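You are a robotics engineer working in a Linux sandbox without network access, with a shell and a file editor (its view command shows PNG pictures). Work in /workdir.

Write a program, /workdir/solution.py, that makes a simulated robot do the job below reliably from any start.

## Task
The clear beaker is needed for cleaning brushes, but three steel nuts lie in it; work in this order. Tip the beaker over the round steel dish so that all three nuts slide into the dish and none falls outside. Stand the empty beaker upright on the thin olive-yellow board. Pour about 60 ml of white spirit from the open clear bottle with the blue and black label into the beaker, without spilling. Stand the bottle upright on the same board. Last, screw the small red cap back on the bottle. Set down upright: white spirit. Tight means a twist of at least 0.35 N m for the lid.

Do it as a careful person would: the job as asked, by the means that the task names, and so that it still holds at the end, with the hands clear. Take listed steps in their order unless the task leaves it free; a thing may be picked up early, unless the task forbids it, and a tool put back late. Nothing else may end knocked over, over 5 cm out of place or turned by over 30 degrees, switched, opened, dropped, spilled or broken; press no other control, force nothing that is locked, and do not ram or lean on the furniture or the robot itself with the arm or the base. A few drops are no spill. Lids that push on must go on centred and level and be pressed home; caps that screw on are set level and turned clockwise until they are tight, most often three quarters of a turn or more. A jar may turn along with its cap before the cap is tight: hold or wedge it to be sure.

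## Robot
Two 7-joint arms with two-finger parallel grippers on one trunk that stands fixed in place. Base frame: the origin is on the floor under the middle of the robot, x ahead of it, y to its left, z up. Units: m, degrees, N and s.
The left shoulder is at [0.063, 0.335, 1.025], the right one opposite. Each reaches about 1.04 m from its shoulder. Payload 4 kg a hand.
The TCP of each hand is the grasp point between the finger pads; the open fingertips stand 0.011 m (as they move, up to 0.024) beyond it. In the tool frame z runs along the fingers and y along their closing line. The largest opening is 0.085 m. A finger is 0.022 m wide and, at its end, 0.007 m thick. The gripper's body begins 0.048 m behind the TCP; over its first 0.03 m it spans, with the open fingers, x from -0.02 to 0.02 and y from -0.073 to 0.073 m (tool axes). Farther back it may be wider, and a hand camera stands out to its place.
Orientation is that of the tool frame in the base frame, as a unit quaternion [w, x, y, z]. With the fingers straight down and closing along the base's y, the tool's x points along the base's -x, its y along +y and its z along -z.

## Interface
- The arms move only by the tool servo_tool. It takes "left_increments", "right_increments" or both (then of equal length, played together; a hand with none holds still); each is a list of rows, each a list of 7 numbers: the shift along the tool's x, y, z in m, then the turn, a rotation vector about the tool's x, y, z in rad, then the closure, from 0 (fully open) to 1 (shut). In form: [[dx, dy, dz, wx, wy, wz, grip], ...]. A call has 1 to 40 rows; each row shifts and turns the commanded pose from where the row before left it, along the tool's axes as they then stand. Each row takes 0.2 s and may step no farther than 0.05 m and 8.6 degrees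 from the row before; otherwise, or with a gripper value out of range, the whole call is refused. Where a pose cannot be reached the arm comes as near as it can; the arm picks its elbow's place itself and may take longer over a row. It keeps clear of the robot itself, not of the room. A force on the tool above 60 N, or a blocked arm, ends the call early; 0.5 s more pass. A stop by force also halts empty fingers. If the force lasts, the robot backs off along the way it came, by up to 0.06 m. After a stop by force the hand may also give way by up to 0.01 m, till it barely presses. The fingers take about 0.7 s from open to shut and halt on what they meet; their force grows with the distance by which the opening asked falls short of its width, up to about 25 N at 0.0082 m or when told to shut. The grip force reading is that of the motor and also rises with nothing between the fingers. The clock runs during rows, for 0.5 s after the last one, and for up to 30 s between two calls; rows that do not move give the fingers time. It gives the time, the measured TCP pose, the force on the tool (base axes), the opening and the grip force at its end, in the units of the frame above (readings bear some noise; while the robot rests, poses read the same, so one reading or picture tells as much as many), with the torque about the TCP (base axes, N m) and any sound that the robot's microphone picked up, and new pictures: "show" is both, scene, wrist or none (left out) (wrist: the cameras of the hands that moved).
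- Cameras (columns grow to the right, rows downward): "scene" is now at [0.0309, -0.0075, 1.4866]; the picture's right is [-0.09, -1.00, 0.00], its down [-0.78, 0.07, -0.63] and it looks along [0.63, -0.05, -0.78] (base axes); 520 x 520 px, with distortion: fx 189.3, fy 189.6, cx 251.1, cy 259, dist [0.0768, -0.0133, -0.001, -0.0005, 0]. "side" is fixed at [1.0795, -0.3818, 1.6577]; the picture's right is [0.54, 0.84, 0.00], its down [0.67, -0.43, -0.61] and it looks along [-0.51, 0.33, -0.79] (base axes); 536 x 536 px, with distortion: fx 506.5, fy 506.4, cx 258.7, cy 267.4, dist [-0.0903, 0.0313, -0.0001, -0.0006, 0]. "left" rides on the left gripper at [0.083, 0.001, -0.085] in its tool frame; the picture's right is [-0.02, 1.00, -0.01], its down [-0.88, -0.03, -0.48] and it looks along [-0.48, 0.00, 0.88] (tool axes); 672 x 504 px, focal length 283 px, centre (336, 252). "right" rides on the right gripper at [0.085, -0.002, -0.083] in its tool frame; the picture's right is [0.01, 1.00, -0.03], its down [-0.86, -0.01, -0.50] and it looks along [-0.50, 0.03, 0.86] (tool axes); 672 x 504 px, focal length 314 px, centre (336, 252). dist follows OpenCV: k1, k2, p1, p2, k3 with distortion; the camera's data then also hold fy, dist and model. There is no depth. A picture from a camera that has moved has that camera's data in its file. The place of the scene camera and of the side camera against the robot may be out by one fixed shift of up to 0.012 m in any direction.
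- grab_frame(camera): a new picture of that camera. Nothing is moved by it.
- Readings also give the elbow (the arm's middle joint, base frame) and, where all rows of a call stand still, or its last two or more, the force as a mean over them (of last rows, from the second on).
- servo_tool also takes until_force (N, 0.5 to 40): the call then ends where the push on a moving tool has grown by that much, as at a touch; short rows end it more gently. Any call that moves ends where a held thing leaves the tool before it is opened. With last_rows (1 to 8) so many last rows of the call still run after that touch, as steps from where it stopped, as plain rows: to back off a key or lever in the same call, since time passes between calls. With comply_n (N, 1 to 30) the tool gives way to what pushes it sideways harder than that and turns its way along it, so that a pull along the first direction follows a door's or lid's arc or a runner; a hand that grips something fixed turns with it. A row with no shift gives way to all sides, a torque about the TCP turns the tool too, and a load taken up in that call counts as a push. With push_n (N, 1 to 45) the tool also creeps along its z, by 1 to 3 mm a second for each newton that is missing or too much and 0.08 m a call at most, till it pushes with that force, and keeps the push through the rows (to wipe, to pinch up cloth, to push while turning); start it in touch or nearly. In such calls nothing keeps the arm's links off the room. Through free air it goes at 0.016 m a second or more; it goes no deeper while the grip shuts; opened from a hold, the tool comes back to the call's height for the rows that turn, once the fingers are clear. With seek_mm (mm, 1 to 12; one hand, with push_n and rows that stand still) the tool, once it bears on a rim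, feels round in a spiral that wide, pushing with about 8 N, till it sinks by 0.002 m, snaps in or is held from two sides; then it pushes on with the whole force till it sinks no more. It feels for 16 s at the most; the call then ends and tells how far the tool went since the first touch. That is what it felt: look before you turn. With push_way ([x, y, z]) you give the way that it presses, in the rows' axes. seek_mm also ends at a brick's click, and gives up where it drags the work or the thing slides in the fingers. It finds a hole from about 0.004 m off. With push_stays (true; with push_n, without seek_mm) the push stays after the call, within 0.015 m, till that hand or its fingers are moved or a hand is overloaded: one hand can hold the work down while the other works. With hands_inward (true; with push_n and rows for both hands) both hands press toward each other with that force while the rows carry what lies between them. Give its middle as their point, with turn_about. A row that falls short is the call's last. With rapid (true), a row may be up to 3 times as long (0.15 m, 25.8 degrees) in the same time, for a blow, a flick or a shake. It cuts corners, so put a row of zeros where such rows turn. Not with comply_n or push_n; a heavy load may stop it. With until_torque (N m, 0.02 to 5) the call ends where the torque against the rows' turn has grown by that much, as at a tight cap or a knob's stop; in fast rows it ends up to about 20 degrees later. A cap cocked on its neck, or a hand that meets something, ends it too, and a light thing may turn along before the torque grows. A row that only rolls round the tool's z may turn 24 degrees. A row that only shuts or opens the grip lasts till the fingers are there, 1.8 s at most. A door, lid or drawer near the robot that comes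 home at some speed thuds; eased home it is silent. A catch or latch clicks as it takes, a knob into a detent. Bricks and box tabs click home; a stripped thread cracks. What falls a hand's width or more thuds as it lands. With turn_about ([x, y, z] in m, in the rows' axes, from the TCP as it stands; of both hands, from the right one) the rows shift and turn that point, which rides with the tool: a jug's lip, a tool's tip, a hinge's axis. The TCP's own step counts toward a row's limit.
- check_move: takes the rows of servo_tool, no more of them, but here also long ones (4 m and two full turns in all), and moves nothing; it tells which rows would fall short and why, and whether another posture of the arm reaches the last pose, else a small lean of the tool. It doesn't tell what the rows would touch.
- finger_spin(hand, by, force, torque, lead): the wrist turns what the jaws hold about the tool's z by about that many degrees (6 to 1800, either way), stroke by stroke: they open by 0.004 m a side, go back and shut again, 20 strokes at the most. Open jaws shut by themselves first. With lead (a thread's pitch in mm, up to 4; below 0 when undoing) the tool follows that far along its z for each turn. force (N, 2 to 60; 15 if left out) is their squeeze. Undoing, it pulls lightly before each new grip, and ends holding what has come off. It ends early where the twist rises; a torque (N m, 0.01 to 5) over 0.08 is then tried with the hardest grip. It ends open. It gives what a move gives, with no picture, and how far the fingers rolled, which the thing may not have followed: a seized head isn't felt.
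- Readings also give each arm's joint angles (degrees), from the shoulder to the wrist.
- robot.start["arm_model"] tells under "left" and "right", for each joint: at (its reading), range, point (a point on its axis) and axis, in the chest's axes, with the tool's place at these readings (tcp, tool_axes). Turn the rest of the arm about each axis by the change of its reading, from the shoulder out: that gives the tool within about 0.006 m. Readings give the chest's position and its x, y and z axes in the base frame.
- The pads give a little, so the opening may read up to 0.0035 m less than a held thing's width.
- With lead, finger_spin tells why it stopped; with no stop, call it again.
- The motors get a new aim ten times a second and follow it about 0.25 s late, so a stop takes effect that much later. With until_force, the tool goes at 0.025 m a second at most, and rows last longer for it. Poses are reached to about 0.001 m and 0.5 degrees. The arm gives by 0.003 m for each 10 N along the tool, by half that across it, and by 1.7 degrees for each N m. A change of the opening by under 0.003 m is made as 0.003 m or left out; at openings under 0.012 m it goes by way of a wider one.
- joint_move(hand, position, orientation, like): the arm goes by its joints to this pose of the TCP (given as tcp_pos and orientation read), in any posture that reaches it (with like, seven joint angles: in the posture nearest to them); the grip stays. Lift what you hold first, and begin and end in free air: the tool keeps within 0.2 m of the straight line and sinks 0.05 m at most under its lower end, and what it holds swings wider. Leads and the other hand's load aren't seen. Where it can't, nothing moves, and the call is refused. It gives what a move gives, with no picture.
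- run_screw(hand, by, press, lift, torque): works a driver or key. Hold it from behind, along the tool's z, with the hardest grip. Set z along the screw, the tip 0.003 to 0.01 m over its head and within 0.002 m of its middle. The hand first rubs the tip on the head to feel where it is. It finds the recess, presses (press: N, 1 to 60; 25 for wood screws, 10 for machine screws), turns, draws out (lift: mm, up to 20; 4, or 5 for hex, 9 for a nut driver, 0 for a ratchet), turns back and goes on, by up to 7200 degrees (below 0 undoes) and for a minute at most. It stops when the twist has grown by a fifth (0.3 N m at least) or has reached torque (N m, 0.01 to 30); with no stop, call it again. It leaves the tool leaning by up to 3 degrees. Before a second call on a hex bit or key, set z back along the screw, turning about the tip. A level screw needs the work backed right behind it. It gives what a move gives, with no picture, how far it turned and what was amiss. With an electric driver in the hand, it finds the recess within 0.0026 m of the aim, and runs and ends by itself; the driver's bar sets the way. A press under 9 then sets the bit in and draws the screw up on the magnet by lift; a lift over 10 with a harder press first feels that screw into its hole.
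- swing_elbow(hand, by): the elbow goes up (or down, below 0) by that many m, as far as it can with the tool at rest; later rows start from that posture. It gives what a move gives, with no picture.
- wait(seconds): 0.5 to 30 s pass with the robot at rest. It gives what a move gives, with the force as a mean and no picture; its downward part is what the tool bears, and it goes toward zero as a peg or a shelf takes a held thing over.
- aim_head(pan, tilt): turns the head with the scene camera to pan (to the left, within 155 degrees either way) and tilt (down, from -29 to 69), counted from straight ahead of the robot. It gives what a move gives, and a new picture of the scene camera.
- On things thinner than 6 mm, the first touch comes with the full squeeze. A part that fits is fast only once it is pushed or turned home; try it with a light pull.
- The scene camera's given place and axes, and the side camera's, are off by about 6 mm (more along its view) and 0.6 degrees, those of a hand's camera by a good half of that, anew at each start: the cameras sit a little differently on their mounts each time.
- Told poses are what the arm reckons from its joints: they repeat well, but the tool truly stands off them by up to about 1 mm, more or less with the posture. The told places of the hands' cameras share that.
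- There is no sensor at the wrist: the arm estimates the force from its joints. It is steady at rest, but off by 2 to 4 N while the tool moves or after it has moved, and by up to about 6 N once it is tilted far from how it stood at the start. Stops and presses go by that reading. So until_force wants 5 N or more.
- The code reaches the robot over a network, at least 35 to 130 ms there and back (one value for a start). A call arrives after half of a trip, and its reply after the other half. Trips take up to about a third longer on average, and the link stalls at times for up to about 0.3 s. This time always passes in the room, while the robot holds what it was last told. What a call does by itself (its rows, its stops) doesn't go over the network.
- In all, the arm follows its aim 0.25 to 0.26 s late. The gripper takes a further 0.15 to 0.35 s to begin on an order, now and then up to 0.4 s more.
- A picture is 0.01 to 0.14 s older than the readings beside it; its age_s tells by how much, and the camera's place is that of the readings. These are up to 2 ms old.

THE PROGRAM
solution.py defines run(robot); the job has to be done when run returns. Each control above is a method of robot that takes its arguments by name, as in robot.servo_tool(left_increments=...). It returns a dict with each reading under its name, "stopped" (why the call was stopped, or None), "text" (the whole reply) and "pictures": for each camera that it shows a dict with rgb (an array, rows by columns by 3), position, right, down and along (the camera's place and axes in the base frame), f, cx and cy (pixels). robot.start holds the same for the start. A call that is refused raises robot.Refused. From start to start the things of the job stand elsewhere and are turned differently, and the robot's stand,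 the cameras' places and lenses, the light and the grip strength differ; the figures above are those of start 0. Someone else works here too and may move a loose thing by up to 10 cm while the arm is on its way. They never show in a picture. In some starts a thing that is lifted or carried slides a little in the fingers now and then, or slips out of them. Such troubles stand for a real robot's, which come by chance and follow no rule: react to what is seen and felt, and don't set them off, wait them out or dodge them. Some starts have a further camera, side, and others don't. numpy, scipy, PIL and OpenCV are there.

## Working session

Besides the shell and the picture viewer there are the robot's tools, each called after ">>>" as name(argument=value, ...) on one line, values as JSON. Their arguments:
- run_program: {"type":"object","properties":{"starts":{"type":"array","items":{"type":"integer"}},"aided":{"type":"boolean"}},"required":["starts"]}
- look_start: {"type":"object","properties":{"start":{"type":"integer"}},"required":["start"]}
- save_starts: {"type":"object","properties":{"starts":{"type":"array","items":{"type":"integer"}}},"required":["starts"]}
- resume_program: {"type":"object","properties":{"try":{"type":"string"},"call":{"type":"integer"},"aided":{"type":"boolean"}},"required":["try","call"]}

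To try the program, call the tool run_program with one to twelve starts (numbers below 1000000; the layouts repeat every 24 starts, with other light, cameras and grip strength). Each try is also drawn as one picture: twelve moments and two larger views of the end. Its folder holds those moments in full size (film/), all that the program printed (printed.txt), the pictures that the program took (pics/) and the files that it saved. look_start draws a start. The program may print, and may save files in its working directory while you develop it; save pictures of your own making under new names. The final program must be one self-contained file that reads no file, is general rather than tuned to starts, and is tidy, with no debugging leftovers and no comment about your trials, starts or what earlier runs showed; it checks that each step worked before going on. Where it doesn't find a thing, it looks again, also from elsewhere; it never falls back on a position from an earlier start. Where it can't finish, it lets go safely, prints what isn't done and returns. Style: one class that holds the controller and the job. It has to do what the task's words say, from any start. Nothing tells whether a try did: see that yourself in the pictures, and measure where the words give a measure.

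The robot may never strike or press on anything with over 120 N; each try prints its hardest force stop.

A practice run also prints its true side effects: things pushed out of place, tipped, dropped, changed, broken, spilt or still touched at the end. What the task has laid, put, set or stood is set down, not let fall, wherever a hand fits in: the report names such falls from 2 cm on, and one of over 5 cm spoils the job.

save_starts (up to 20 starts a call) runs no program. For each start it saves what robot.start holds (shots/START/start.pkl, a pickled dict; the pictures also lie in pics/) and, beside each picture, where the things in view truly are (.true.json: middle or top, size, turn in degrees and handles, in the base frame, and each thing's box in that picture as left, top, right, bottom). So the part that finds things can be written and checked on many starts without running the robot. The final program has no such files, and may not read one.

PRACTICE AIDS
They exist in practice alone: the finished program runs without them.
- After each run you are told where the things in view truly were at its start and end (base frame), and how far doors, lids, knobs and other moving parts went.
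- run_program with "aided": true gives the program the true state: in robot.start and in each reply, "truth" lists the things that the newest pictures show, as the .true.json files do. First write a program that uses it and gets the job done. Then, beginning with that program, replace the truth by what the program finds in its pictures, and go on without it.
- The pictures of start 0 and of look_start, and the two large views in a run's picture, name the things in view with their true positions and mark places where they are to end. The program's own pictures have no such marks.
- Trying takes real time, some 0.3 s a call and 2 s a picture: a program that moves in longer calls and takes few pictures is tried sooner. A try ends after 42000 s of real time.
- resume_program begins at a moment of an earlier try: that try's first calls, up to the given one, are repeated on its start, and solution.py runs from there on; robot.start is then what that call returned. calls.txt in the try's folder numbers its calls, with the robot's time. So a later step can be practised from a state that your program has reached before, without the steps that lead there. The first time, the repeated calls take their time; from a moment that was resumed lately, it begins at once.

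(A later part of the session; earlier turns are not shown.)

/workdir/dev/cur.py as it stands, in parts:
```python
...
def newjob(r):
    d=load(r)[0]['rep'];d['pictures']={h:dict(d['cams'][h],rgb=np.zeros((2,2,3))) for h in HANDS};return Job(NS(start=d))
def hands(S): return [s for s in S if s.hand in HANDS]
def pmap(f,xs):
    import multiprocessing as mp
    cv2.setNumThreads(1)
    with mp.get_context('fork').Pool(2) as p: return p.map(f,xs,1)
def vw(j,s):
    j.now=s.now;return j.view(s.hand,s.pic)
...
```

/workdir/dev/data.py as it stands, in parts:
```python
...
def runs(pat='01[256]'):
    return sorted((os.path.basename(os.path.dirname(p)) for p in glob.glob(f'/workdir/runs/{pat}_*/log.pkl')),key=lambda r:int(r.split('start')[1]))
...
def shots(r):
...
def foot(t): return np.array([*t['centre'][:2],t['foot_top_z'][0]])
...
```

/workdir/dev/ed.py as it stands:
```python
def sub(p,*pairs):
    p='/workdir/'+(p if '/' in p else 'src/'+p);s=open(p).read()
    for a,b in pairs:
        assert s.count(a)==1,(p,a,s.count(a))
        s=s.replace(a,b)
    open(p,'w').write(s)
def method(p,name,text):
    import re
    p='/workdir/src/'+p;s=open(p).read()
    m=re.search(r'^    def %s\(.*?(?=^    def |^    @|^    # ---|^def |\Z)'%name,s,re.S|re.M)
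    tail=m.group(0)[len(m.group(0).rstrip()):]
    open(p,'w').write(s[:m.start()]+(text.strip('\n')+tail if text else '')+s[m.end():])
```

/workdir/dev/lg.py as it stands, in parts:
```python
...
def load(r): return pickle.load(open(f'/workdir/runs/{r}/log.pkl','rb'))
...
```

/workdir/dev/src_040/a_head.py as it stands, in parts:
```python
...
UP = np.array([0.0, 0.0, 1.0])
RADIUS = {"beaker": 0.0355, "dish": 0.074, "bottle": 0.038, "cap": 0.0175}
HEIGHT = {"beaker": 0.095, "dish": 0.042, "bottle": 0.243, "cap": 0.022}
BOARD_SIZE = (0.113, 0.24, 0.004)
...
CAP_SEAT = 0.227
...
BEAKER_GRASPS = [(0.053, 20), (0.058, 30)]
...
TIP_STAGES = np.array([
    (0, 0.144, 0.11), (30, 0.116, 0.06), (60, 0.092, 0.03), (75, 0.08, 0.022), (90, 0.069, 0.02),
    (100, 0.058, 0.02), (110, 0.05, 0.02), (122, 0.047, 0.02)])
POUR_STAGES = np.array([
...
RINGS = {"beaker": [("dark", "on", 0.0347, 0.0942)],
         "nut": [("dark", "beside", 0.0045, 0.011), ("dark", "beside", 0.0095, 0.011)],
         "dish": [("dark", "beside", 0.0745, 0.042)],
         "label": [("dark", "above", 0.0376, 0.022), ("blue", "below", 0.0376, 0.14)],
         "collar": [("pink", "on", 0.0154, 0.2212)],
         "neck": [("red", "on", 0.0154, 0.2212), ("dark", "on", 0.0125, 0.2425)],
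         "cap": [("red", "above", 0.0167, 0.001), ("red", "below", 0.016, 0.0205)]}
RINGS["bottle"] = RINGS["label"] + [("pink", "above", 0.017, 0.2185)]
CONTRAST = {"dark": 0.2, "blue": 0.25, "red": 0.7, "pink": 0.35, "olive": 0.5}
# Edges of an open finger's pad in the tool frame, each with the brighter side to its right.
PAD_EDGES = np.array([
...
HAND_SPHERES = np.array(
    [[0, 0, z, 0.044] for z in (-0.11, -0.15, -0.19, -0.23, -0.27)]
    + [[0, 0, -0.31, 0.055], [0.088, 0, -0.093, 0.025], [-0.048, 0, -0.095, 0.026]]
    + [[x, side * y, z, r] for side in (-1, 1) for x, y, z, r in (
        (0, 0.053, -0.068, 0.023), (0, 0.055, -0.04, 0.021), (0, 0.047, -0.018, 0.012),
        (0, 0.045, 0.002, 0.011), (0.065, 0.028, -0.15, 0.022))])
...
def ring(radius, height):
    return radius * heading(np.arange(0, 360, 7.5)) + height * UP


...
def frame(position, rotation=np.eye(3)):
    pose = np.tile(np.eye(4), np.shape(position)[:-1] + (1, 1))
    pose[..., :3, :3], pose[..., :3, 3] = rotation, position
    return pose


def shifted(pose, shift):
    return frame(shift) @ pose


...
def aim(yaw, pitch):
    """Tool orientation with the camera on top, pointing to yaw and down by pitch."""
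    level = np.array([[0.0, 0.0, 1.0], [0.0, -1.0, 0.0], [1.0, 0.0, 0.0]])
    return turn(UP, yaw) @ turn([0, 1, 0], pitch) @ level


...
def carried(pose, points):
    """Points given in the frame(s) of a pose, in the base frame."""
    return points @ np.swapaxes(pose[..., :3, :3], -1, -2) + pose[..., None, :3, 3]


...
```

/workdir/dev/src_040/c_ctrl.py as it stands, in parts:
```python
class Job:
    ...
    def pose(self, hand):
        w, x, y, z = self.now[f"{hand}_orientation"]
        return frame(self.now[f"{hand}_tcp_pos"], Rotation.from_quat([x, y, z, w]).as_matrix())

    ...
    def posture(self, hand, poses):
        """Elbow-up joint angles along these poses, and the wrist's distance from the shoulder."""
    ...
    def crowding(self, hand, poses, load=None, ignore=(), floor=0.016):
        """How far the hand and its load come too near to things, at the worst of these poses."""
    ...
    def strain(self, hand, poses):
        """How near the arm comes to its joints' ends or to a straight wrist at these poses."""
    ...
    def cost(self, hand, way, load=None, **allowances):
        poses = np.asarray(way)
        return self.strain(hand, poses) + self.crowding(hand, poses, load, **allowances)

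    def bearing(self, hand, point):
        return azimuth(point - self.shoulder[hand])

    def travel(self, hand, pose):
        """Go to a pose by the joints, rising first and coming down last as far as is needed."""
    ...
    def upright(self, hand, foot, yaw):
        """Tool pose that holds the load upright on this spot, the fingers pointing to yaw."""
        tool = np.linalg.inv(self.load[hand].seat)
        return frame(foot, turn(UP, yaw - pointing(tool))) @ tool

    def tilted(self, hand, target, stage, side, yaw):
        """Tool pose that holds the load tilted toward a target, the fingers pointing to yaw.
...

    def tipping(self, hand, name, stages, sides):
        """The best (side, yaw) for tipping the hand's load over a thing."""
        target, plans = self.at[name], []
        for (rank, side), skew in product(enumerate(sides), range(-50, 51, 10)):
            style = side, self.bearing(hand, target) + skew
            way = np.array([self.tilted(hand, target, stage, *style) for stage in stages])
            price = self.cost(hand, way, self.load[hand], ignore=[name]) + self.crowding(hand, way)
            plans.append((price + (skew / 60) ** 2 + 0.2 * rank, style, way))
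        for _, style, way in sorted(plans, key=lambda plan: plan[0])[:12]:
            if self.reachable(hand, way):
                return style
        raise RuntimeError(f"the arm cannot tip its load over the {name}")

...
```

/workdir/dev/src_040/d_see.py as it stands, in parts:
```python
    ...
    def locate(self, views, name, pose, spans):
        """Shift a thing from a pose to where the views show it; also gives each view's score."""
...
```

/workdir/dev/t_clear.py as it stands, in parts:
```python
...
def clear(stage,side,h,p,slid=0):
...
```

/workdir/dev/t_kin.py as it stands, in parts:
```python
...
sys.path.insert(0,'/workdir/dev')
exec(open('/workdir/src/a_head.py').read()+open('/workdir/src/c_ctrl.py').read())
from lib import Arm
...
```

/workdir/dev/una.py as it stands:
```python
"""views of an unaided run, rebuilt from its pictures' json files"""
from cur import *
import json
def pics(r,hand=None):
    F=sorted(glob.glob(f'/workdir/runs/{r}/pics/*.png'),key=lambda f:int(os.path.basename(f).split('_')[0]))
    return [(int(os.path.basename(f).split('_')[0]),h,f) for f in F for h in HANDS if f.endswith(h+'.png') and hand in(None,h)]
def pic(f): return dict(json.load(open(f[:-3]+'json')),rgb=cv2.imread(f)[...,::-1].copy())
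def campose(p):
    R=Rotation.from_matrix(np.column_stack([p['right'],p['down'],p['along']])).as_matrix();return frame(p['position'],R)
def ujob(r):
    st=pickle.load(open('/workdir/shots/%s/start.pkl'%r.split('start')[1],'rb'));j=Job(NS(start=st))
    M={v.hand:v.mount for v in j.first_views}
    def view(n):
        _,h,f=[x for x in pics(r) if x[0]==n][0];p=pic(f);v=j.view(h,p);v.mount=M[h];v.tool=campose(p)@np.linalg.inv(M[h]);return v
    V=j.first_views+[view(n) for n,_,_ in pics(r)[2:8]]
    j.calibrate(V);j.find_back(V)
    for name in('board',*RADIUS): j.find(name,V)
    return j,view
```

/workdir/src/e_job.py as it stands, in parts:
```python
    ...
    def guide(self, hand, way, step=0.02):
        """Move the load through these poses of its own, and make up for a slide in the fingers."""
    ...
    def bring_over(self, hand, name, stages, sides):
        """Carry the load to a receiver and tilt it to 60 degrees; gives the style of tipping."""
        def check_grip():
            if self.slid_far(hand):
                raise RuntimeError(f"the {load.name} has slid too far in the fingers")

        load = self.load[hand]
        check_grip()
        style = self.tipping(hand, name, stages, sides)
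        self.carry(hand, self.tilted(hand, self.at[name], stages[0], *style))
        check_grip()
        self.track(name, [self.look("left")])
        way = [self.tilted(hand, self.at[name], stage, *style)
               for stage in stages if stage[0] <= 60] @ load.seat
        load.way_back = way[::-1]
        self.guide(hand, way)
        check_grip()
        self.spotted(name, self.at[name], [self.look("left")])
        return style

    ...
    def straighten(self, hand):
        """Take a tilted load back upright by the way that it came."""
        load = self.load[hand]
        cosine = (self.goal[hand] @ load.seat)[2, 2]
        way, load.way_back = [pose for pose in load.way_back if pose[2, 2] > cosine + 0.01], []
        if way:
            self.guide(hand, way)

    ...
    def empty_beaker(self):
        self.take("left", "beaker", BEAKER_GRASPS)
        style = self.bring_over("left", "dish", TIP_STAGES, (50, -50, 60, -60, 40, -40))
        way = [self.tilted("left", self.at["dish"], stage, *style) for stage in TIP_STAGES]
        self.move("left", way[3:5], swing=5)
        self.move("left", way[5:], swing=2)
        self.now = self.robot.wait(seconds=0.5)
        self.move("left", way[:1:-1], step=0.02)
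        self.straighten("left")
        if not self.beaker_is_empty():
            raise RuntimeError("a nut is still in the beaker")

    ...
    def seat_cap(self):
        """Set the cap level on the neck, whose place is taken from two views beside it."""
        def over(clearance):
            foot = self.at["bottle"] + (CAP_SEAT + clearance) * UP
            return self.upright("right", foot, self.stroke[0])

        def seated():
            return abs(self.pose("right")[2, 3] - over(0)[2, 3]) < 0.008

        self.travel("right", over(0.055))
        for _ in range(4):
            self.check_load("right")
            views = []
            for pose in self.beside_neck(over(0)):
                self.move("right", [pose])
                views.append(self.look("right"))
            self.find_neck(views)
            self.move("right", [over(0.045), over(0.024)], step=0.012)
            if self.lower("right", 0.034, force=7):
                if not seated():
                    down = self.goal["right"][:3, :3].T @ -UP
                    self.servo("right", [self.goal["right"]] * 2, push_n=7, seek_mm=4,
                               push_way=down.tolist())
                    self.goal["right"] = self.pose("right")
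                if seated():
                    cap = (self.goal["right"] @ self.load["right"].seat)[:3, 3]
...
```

View /tmp/a.png

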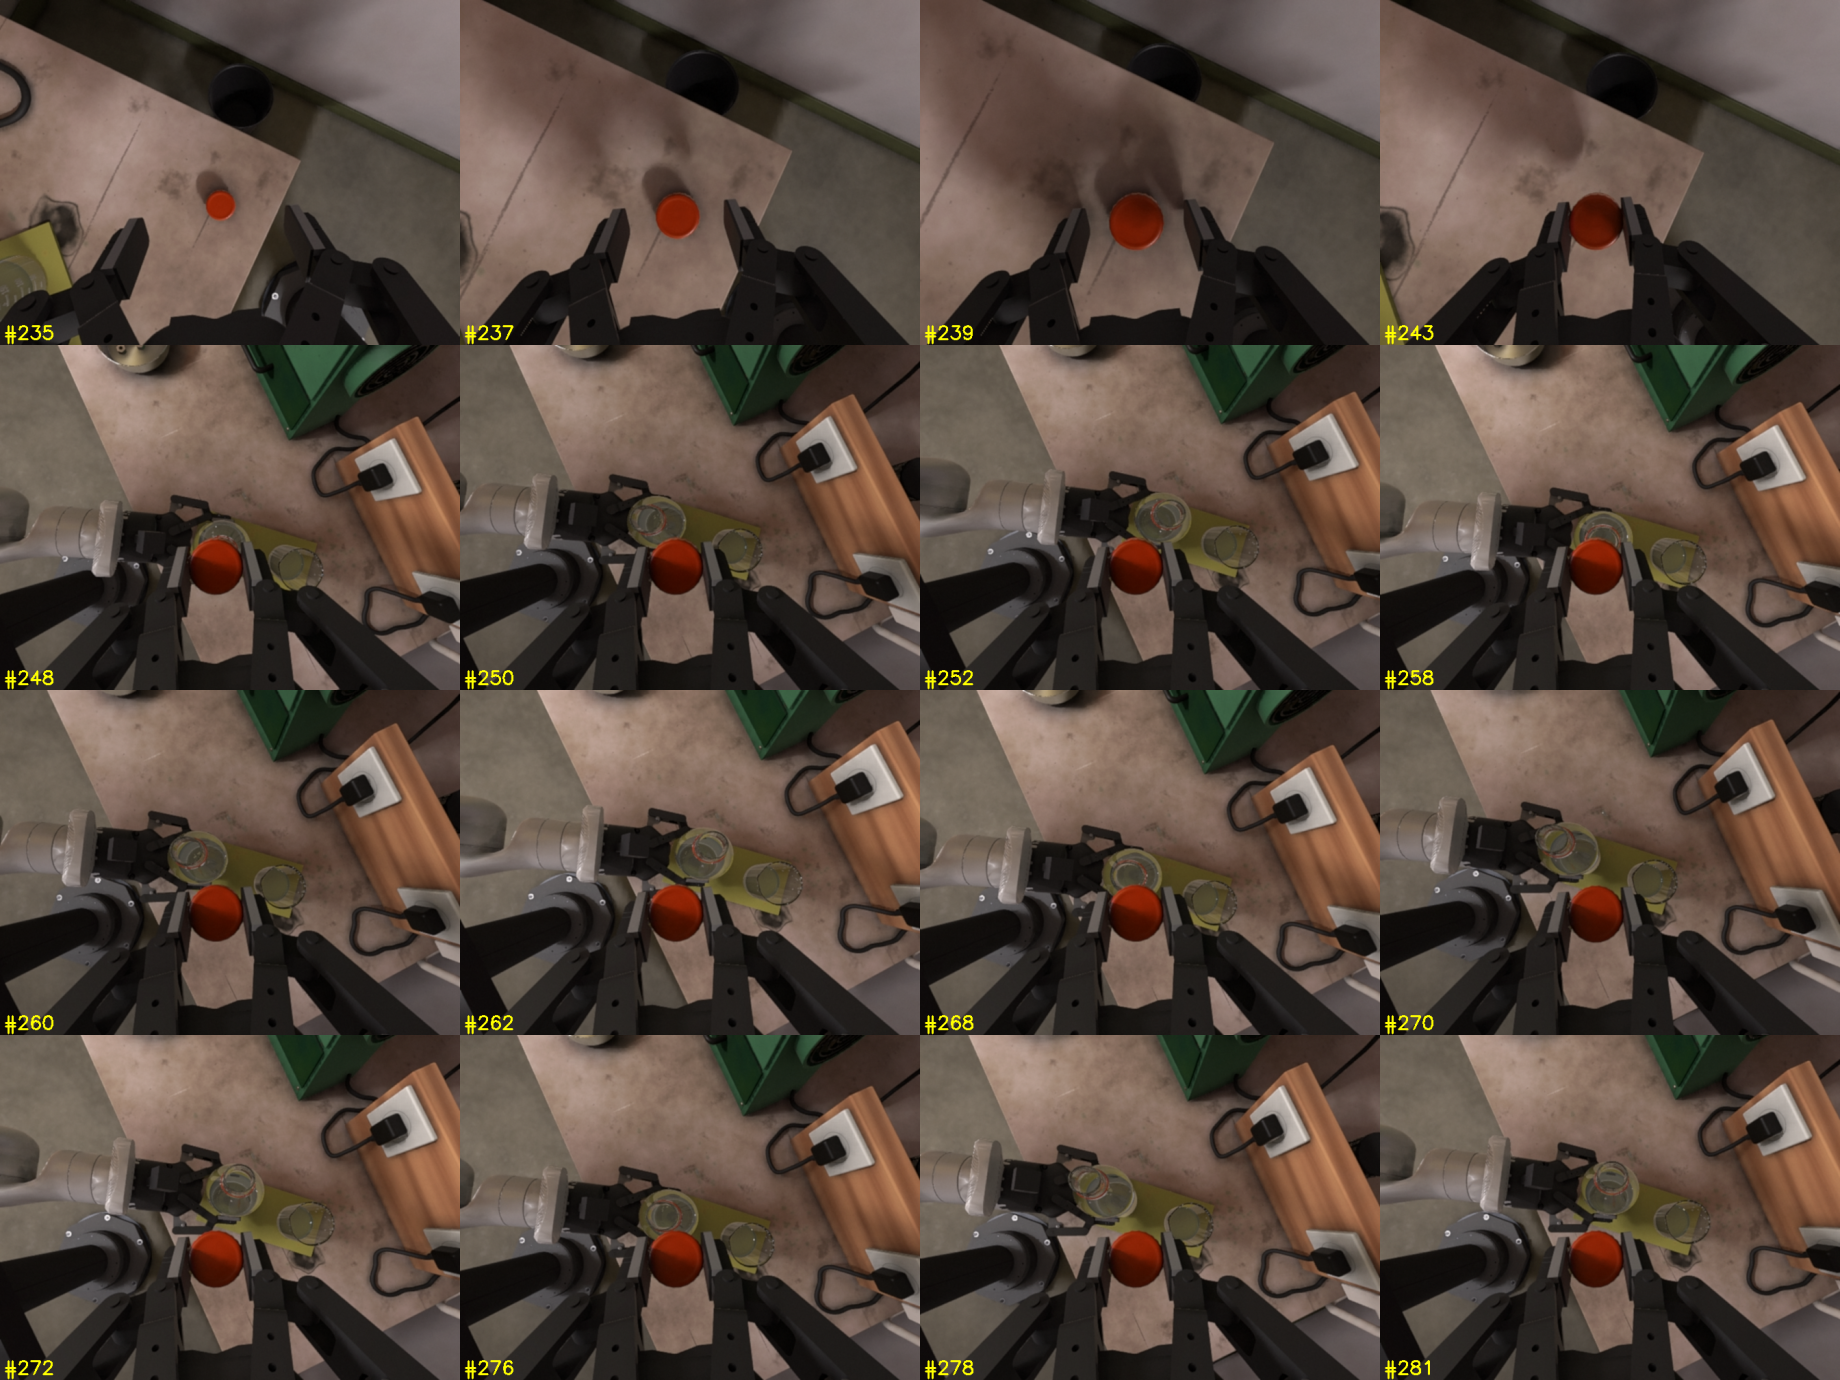

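```bash
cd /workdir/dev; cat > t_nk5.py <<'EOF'
from una import *
np.set_printoptions(precision=2,suppress=True,linewidth=200)
C=(.0154,.2212);M=('dark','on',.0125,.2425)
VAR={'red':[('red','on',*C),M],'pink':[('pink','on',*C),M],'pink2':[('pink','on',*C)]*2+[M],'only':[('pink','on',*C)]}
def fits(j,V,at,true):
    out=[]
    for k,rings in VAR.items():
        j.outline['x']=[(c,s,ring(r,h)) for c,s,r,h in rings]
        p,sc=j.locate(V,'x',frame(at),(.016,.016));out.append([*((p-true)*1e3),sc.max()])
    return np.array(out)
def one(r):
    L=load(r);ST={e['n']:e.get('state') for e in L};j=newjob(r)
    S=[s for s in hands(shots(r)) if s.tag.endswith('seat_cap/look') and 'bottle' in s.T][:2]
    if len(S)<2: return
    vars(j).update(pickle.loads(ST[S[0].n-1]));return r,fits(j,[vw(j,s) for s in S],j.at['bottle'],foot(S[0].T['bottle']))
if __name__=='__main__':
    j,view=ujob('040_start321');t=np.array([.698,-.09,.758])
    for a in(250,260,270): print(a,*fits(j,[view(a),view(a+2)],t,t))
    R=[x for x in pmap(one,runs('02[3-7]')+runs('03[15]')) if x];a=np.array([x[1] for x in R]);print(len(a),list(VAR))
    print('xy',*np.percentile(np.hypot(a[...,0],a[...,1]),[50,90,100],axis=0),'z',*np.percentile(abs(a[...,2]),[50,100],axis=0),'score',*np.percentile(a[...,3],[0,10,50],axis=0))
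    print('vs red',*np.percentile(np.linalg.norm((a-a[:,:1])[...,:2],axis=-1),[50,90,100],axis=0))
EOF
python3 t_nk5.py
```

```text
250 [-8.59 -7.27  0.36  0.09] [-0.97  1.7  -2.6   0.25] [-0.97  1.8  -2.19  0.26] [-0.78  1.94 -3.52  0.3 ]
260 [-0.89  0.89 -1.4   0.12] [-0.63  1.47 -2.97  0.22] [-0.53  1.55 -3.01  0.22] [-0.38  1.65 -3.43  0.27]
270 [-0.3   0.44 -1.56  0.19] [-0.18  1.14 -3.56  0.31] [-0.04  1.35 -3.99  0.29] [ 0.01  1.54 -1.99  0.25]
44 ['red', 'pink', 'pink2', 'only']
xy [0.7  0.77 0.82 0.87] [1.37 1.4  1.37 1.64] [2.03 2.03 2.   2.66] z [1.98 3.8  4.15 5.7 ] [4.05 8.62 8.61 9.64] score [0.13 0.27 0.3  0.4 ] [0.16 0.3  0.35 0.45] [0.24 0.42 0.45 0.55]
vs red [0.   0.39 0.44 0.7 ] [0.   0.91 0.94 1.17] [0.   1.29 1.42 1.59]
```

```bash
cd /workdir/dev && python3 - <<'EOF'
s=open('t_nk5.py').read()
import re
s=re.sub(r"VAR=.*","VAR={'red':[('red','on',*C),M],**{r:[('pink','on',r,.2212),M] for r in(.0151,.0148,.0145)}}",s,1).replace("abs(a[...,2]),[50,100]","a[...,2],[0,50,100]")
open('t_nk5.py','w').write(s)
EOF
python3 t_nk5.py
```

```text
250 [-8.59 -7.27  0.36  0.09] [-1.06  1.73 -1.95  0.24] [-1.29  1.52 -1.25  0.24] [-1.81  1.85 -0.4   0.24]
260 [-0.89  0.89 -1.4   0.12] [-0.55  1.03 -2.61  0.21] [-0.39  0.87 -3.01  0.2 ] [-1.96  1.4   0.05  0.22]
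270 [-0.3   0.44 -1.56  0.19] [-0.07  1.12 -3.43  0.32] [ 0.02  0.9  -2.78  0.32] [ 0.02  0.78 -2.47  0.31]
44 ['red', 0.0151, 0.0148, 0.0145]
xy [0.7  0.84 0.89 1.2 ] [1.37 1.41 1.59 1.94] [2.03 2.1  2.43 2.97] z [-4.05 -7.56 -5.16 -4.61] [-1.98 -3.32 -2.56 -1.14] [0.2  0.21 2.03 3.48] score [0.13 0.27 0.25 0.28] [0.16 0.31 0.31 0.31] [0.24 0.42 0.41 0.4 ]
vs red [0.   0.4  0.74 1.08] [0.   0.92 1.27 1.67] [0.   1.78 2.43 2.87]<stdin>:3: DeprecationWarning: 'count' is passed as positional argument
```

```bash
cd /workdir/dev && python3 - <<'EOF'
s=open('t_nk5.py').read()
import re
s=re.sub(r"VAR=.*","VAR={'red':[('red','on',*C),M],**{r:[('pink','on',*r),M] for r in((.0151,.2195),(.0154,.2195),(.0154,.218))},'both':[('red','on',*C),('pink','on',*C),M]}",s,count=1)
open('t_nk5.py','w').write(s)
EOF
python3 t_nk5.py
```

```text
250 [-8.59 -7.27  0.36  0.09] [-1.18  1.71 -1.64  0.25] [-0.98  1.73 -2.38  0.25] [-0.8   1.58 -2.59  0.24] [-1.03  1.7  -1.45  0.16]
260 [-0.89  0.89 -1.4   0.12] [-0.54  1.02 -2.75  0.21] [-0.69  1.56 -3.13  0.22] [-0.7   1.71 -3.03  0.22] [-0.58  1.22 -2.19  0.14]
270 [-0.3   0.44 -1.56  0.19] [-0.12  1.   -3.19  0.31] [-0.17  1.4  -4.01  0.3 ] [-0.42  1.18 -3.69  0.3 ] [-0.34  1.07 -2.79  0.19]
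44 ['red', (0.0151, 0.2195), (0.0154, 0.2195), (0.0154, 0.218), 'both']
xy [0.7  0.85 0.82 0.94 0.74] [1.37 1.52 1.44 1.71 1.32] [2.03 2.15 2.56 2.53 2.05] z [-4.05 -7.32 -9.09 -7.66 -7.26] [-1.98 -3.19 -3.46 -3.32 -3.18] [ 0.2   0.35 -0.3   0.37 -0.4 ] score [0.13 0.29 0.28 0.29 0.2 ] [0.16 0.31 0.31 0.32 0.23] [0.24 0.42 0.43 0.42 0.33]
vs red [0.   0.34 0.43 0.59 0.28] [0.   0.87 0.93 0.93 0.91] [0.   1.83 1.3  1.41 1.62]
```

```bash
cd /workdir/dev && cat > t_nk6.py <<'EOF'
from t_nk5 import *
VAR.clear();VAR.update(red=[('red','on',*C),M],pink=[('pink','on',*C),M])
def one(r):
    L=load(r);ST={e['n']:e.get('state') for e in L};j=newjob(r)
    S=[s for s in hands(shots(r)) if s.tag.endswith('seat_cap/look')][-2:]
    if len(S)<2: return
    E=[e for e in L if 'seat_cap' in e['tag'] and e['n']>S[1].n];z=E[-1]['rep']['right_tcp_pos'][2]
    vars(j).update(pickle.loads(ST[S[0].n-1]));F=fits(j,[vw(j,s) for s in S],j.at['bottle'],np.zeros(3))
    d=j.upright('right',CAP_SEAT*UP,0)[2,3]
    return [*((z-d)*1e3-F[:,2]),(z-d-j.at['bottle'][2])*1e3,(z-d-j.board.middle[2])*1e3,(z-d-j.load['right'].origin[2,3]-.004)*1e3,len(E)]
if __name__=='__main__':
    a=np.array([x for x in pmap(one,runs('02[3-7]')+runs('03[15]')) if x]);print(len(a),'red pink prior board cap-origin');print(np.percentile(a,[0,10,50,90,100],axis=0))
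EOF
python3 t_nk6.py
```

```text
44 red pink prior board cap-origin
[[-2.04 -0.96 -3.   -6.43 -2.4   2.  ]
 [ 0.05  1.47 -1.46 -1.37 -0.07  2.  ]
 [ 2.29  4.34  0.71  1.44  0.3   2.  ]
 [ 4.32  7.03  2.19  6.01  0.6   2.  ]
 [ 7.47  8.95  4.95 11.1   0.7   3.  ]]
```

```bash
cd /workdir/dev && cat > /tmp/e.py <<'EOF'
import sys;sys.path.insert(0,'/workdir/dev')
from ed import *
sub('a_head.py',('''         "neck": [("red", "on", 0.0154, 0.2212), ("dark", "on", 0.0125, 0.2425)],
''',''),('''0.017, 0.2185)]
''','''0.017, 0.2185)]
RINGS["neck"] = RINGS["collar"] + [("dark", "on", 0.0125, 0.2425)]
'''))
method('d_see.py','find_neck','''
    def find_neck(self, views, near):
        """The x and y of the neck of the bottle, which stands near this place."""
        place, scores = self.locate(views, "neck", frame(near), (0.016, 0.016))
        if scores.max() < 0.12:
            raise LookupError("the bottle's neck is not in sight")
        return place[:2]
''')
sub('e_job.py',('''        """Set the cap level on the neck, whose place is taken from two views beside it."""
''','''        """Set the cap level on the neck, whose place is taken from two views beside it.

        Heights count from where the cap lay, so that an error in that cancels out.
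        """
'''),('''        self.travel("right", over(0.055))
''','''        near, level = self.at["bottle"], self.load["right"].origin[2, 3] + BOARD_SIZE[2]
        self.travel("right", over(0.055))
'''),('''            self.find_neck(views)
''','''            self.at["bottle"] = np.append(self.find_neck(views, near), level)
'''),('''        if way:
            self.guide(hand, way)
''','''        self.guide(hand, way or [now])
'''),('''        cosine = (self.goal[hand] @ load.seat)[2, 2]
        way, load.way_back = [pose for pose in load.way_back if pose[2, 2] > cosine + 0.01], []
''','''        now = self.goal[hand] @ load.seat
        way, load.way_back = [pose for pose in load.way_back if pose[2, 2] > now[2, 2] + 0.01], []
'''))
EOF
python3 /tmp/e.py
cat > t_side.py <<'EOF'
from t_clear import *
H=HAND_SPHERES.copy()
for k in range(len(H)):
    if H[k,0]==0 and H[k,1]: H[k,1]-=np.sign(H[k,1])*{-.068:.002,-.04:.005,-.018:.007,.002:.007}[round(H[k,2],3)];H[k,2]+=.003
for side in(30,40,50,60):
  for g in BEAKER_GRASPS:
    row=[]
    for st in[(90,.056,.04),(100,.046,.04),(110,.040,.04),(118,.040,.04)]:
        j.load['left']=NS(name='beaker',seat=np.linalg.inv(frame(g[0]*UP,aim(0,g[1]))));pts=carried(j.tilted('left',np.zeros(3),st,side,0),H[:,:3])
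        d=np.min([np.hypot(np.hypot(*pts[:,:2].T)-R,pts[:,2]-Z) for R,Z in np.linspace([.064,0],[.074,.042],15)],axis=0)-H[:,3]
        row.append('%d(z%d)'%(d.min()*1e3,H[d.argmin(),2]*1e3))
    print(side,g,*row)
np.set_printoptions(precision=1)
seen={}
for r in runs('02[67]')+runs('03[159]'):
    k=int(r.split('start')[1])%24
    if k in seen: continue
    L=load(r);E=[i for i,e in enumerate(L) if 'empty_beaker' in e['tag'] and 'tipping' in e['tag']]
    if not E: continue
    vars(j).update(pickle.loads(L[E[0]-1]['state']));t=j.at['dish'];C=[]
    for side in(30,40,50,60):
        C.append(min(j.cost('left',w,j.load['left'],ignore=['dish'])+(sk/60)**2 for sg in(1,-1) for sk in range(-50,51,10) for w in[np.array([j.tilted('left',t,st,sg*side,j.bearing('left',t)+sk) for st in TIP_STAGES])]))
    seen[k]=(np.array(C),round(float(np.degrees(np.arcsin(-np.linalg.inv(j.load['left'].seat)[2,2])))))
print(*[f'{k}:{v[0]}p{v[1]}' for k,v in sorted(seen.items())])
EOF
python3 t_side.py
```

```text
30 (0.053, 20) 19(z5) 15(z5) 14(z5) 13(z-93)
30 (0.058, 30) 17(z5) 13(z5) 7(z-93) -7(z-93)
40 (0.053, 20) 14(z5) 10(z5) 10(z5) 8(z-93)
40 (0.058, 30) 12(z5) 8(z5) 3(z-93) -10(z-93)
50 (0.053, 20) 9(z5) 7(z5) 6(z5) 2(z-93)
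50 (0.058, 30) 7(z5) 3(z-37) 0(z-37) -14(z-93)
60 (0.053, 20) 6(z-37) 1(z-37) -1(z-37) -4(z-93)
60 (0.058, 30) 1(z-37) -5(z-37) -9(z-37) -17(z-93)
0:[1.9 0.3 0.2 0. ]p20 1:[1.  0.3 0.1 0. ]p20 2:[0.9 0.3 0.1 0. ]p20 3:[2.5 0.4 0.2 0. ]p20 4:[13.2  7.1  2.7  0.9]p20 5:[33.7 24.5  9.7  1.1]p20 6:[1.9 0.4 0.2 0. ]p20 7:[1.3 0.3 0.2 0. ]p20 8:[1.7 0.3 0.2 0. ]p20 9:[2.  0.3 0.2 0. ]p20 10:[1.6 0.3 0.2 0. ]p20 11:[2.4 0.6 0.2 0.1]p20 12:[3.1 0.6 0.2 0.1]p20 13:[4.  1.  0.4 0.1]p20 14:[0.8 0.3 0.1 0.1]p20 15:[16.3  8.9  4.   1.6]p20 16:[5.6 1.9 0.9 0.1]p20 17:[1.6 0.3 0.2 0. ]p20 18:[1.  0.3 0.2 0. ]p20 19:[2.7 0.6 0.3 0.1]p20 20:[1.  0.3 0.2 0. ]p20 21:[7.8 3.4 1.9 0.2]p20 22:[0.9 0.3 0.1 0. ]p20 23:[7.  3.  0.9 0. ]p20
```

```bash
cd /workdir/dev && cat > /tmp/e.py <<'EOF'
import sys;sys.path.insert(0,'/workdir/dev')
from ed import *
sub('a_head.py',('''    (0, 0.144, 0.11), (30, 0.116, 0.06), (60, 0.092, 0.03), (75, 0.08, 0.022), (90, 0.069, 0.02),
    (100, 0.058, 0.02), (110, 0.05, 0.02), (122, 0.047, 0.02)])''','''    (0, 0.144, 0.11), (30, 0.116, 0.065), (60, 0.092, 0.04), (75, 0.072, 0.04), (90, 0.055, 0.04),
    (100, 0.046, 0.04), (110, 0.04, 0.04), (122, 0.04, 0.036)])'''))
sub('c_ctrl.py',('''    def tipping(self''','''    def over_rim(self, pose):
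        """The tool pose, raised as far as the hand needs to stay clear of the dish's rim."""
        rim = self.at["dish"] + ring(RADIUS["dish"], HEIGHT["dish"])
        offsets = carried(pose, HAND_SPHERES[:, :3])[:, None] - rim
        overlap = (HAND_SPHERES[:, 3:] + 0.005) ** 2 - np.sum(offsets[..., :2] ** 2, axis=-1)
        lacks = np.sqrt(overlap[overlap > 0]) - offsets[overlap > 0, 2]
        return shifted(pose, lacks.max(initial=0) * UP)

    def tipping(self'''))
sub('e_job.py',('(50, -50, 60, -60, 40, -40)','(40, -40, 50, -50, 60, -60)'),
('''        way = [self.tilted("left", self.at["dish"], stage, *style) for stage in TIP_STAGES]
''','''        way = [self.over_rim(self.tilted("left", self.at["dish"], stage, *style))
               for stage in TIP_STAGES]
'''),('way[5:], swing=2)','way[5:], swing=0.9)'),('way[3:5], swing=5)','way[3:5], swing=3)'))
EOF
python3 /tmp/e.py; cat > t_side2.py <<'EOF'
from cur import *
np.set_printoptions(precision=0,suppress=True,linewidth=200)
seen={};j=newjob('039_start302');j.reachable=lambda *a:True
for r in runs('02[67]')+runs('03[159]'):
    k=int(r.split('start')[1])%24
    if k in seen: continue
    L=load(r);E=[i for i,e in enumerate(L) if 'empty_beaker' in e['tag'] and 'tipping' in e['tag']]
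    if not E: continue
    vars(j).update(pickle.loads(L[E[0]-1]['state']));t=j.at['dish']
    st=j.tipping('left','dish',TIP_STAGES,(40,-40,50,-50,60,-60));w=np.array([j.tilted('left',t,s,*st) for s in TIP_STAGES]);q,re=j.posture('left',w)
    seen[k]=f"{k}: side {st[0]} skew {st[1]-j.bearing('left',t):.0f} strain {j.strain('left',w):.1f} reach {re.max():.3f} flex {abs(q[:,5]).max():.0f} crowd {j.crowding('left',w,j.load['left'],ignore=['dish']):.1f} raise {np.array([j.over_rim(p)[2,3]-p[2,3] for p in w[4:]])*1e3}"
print(*[v for k,v in sorted(seen.items())],sep='\n')
EOF
python3 t_side2.py
```

```text
0: side 40 skew 30 strain 0.1 reach 0.583 flex 64 crowd 0.0 raise [0. 0. 0. 4.]
1: side 40 skew 30 strain 0.0 reach 0.492 flex 68 crowd 0.0 raise [0. 0. 0. 3.]
2: side 40 skew 30 strain 0.0 reach 0.499 flex 68 crowd 0.0 raise [0. 0. 0. 4.]
3: side -40 skew -20 strain 0.5 reach 0.557 flex 65 crowd 1.1 raise [0. 0. 0. 4.]
4: side -50 skew 0 strain 4.5 reach 0.580 flex 57 crowd 0.1 raise [ 0.  0.  0. 10.]
5: side -60 skew 20 strain 0.9 reach 0.537 flex 59 crowd 0.0 raise [ 2.  5.  8. 16.]
6: side -40 skew -20 strain 0.8 reach 0.508 flex 65 crowd 1.2 raise [0. 0. 3. 7.]
7: side 40 skew 30 strain 0.0 reach 0.536 flex 66 crowd 0.0 raise [0. 0. 0. 3.]
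8: side -40 skew -30 strain 0.0 reach 0.577 flex 64 crowd 0.0 raise [0. 0. 0. 3.]
9: side 40 skew 30 strain 0.1 reach 0.596 flex 63 crowd 0.0 raise [0. 0. 0. 4.]
10: side 40 skew 30 strain 0.0 reach 0.553 flex 65 crowd 0.0 raise [0. 0. 0. 4.]
11: side 40 skew 30 strain 0.4 reach 0.634 flex 61 crowd 0.0 raise [0. 0. 0. 4.]
12: side -40 skew -20 strain 0.6 reach 0.588 flex 62 crowd 1.0 raise [0. 0. 0. 4.]
13: side 40 skew 10 strain 2.3 reach 0.554 flex 68 crowd 1.5 raise [0. 0. 0. 3.]
14: side 40 skew 30 strain 0.0 reach 0.471 flex 69 crowd 0.0 raise [0. 0. 0. 4.]
15: side -50 skew 0 strain 4.7 reach 0.603 flex 53 crowd 0.9 raise [0. 0. 0. 9.]
16: side 50 skew -20 strain 1.8 reach 0.465 flex 77 crowd 0.0 raise [ 0.  0.  0. 10.]
17: side 40 skew 30 strain 0.0 reach 0.559 flex 65 crowd 0.0 raise [0. 0. 0. 4.]
18: side 40 skew 30 strain 0.0 reach 0.513 flex 67 crowd 0.0 raise [0. 0. 0. 4.]
19: side -40 skew -10 strain 2.2 reach 0.554 flex 68 crowd 0.2 raise [0. 0. 0. 3.]
20: side 40 skew 30 strain 0.0 reach 0.509 flex 68 crowd 0.0 raise [0. 0. 0. 3.]
21: side 50 skew -20 strain 2.4 reach 0.500 flex 72 crowd 0.0 raise [ 0.  0.  0. 10.]
22: side 40 skew 30 strain 0.0 reach 0.484 flex 69 crowd 0.0 raise [0. 0. 0. 3.]
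23: side 50 skew -40 strain 0.9 reach 0.424 flex 71 crowd 0.0 raise [ 0.  0.  0. 10.]
```

```bash
cd /workdir && wc -l src/*.py solution.py && cat dev/build.sh
```

```text
   183 src/a_head.py
    52 src/b_img.py
   292 src/c_ctrl.py
   375 src/d_see.py
   465 src/e_job.py
  1355 solution.py
  2722 total
#!/bin/sh
# usage: build.sh [extra files appended]
cd /workdir && cat src/*.py "$@" > solution.py && python3 -c "import solution"
```

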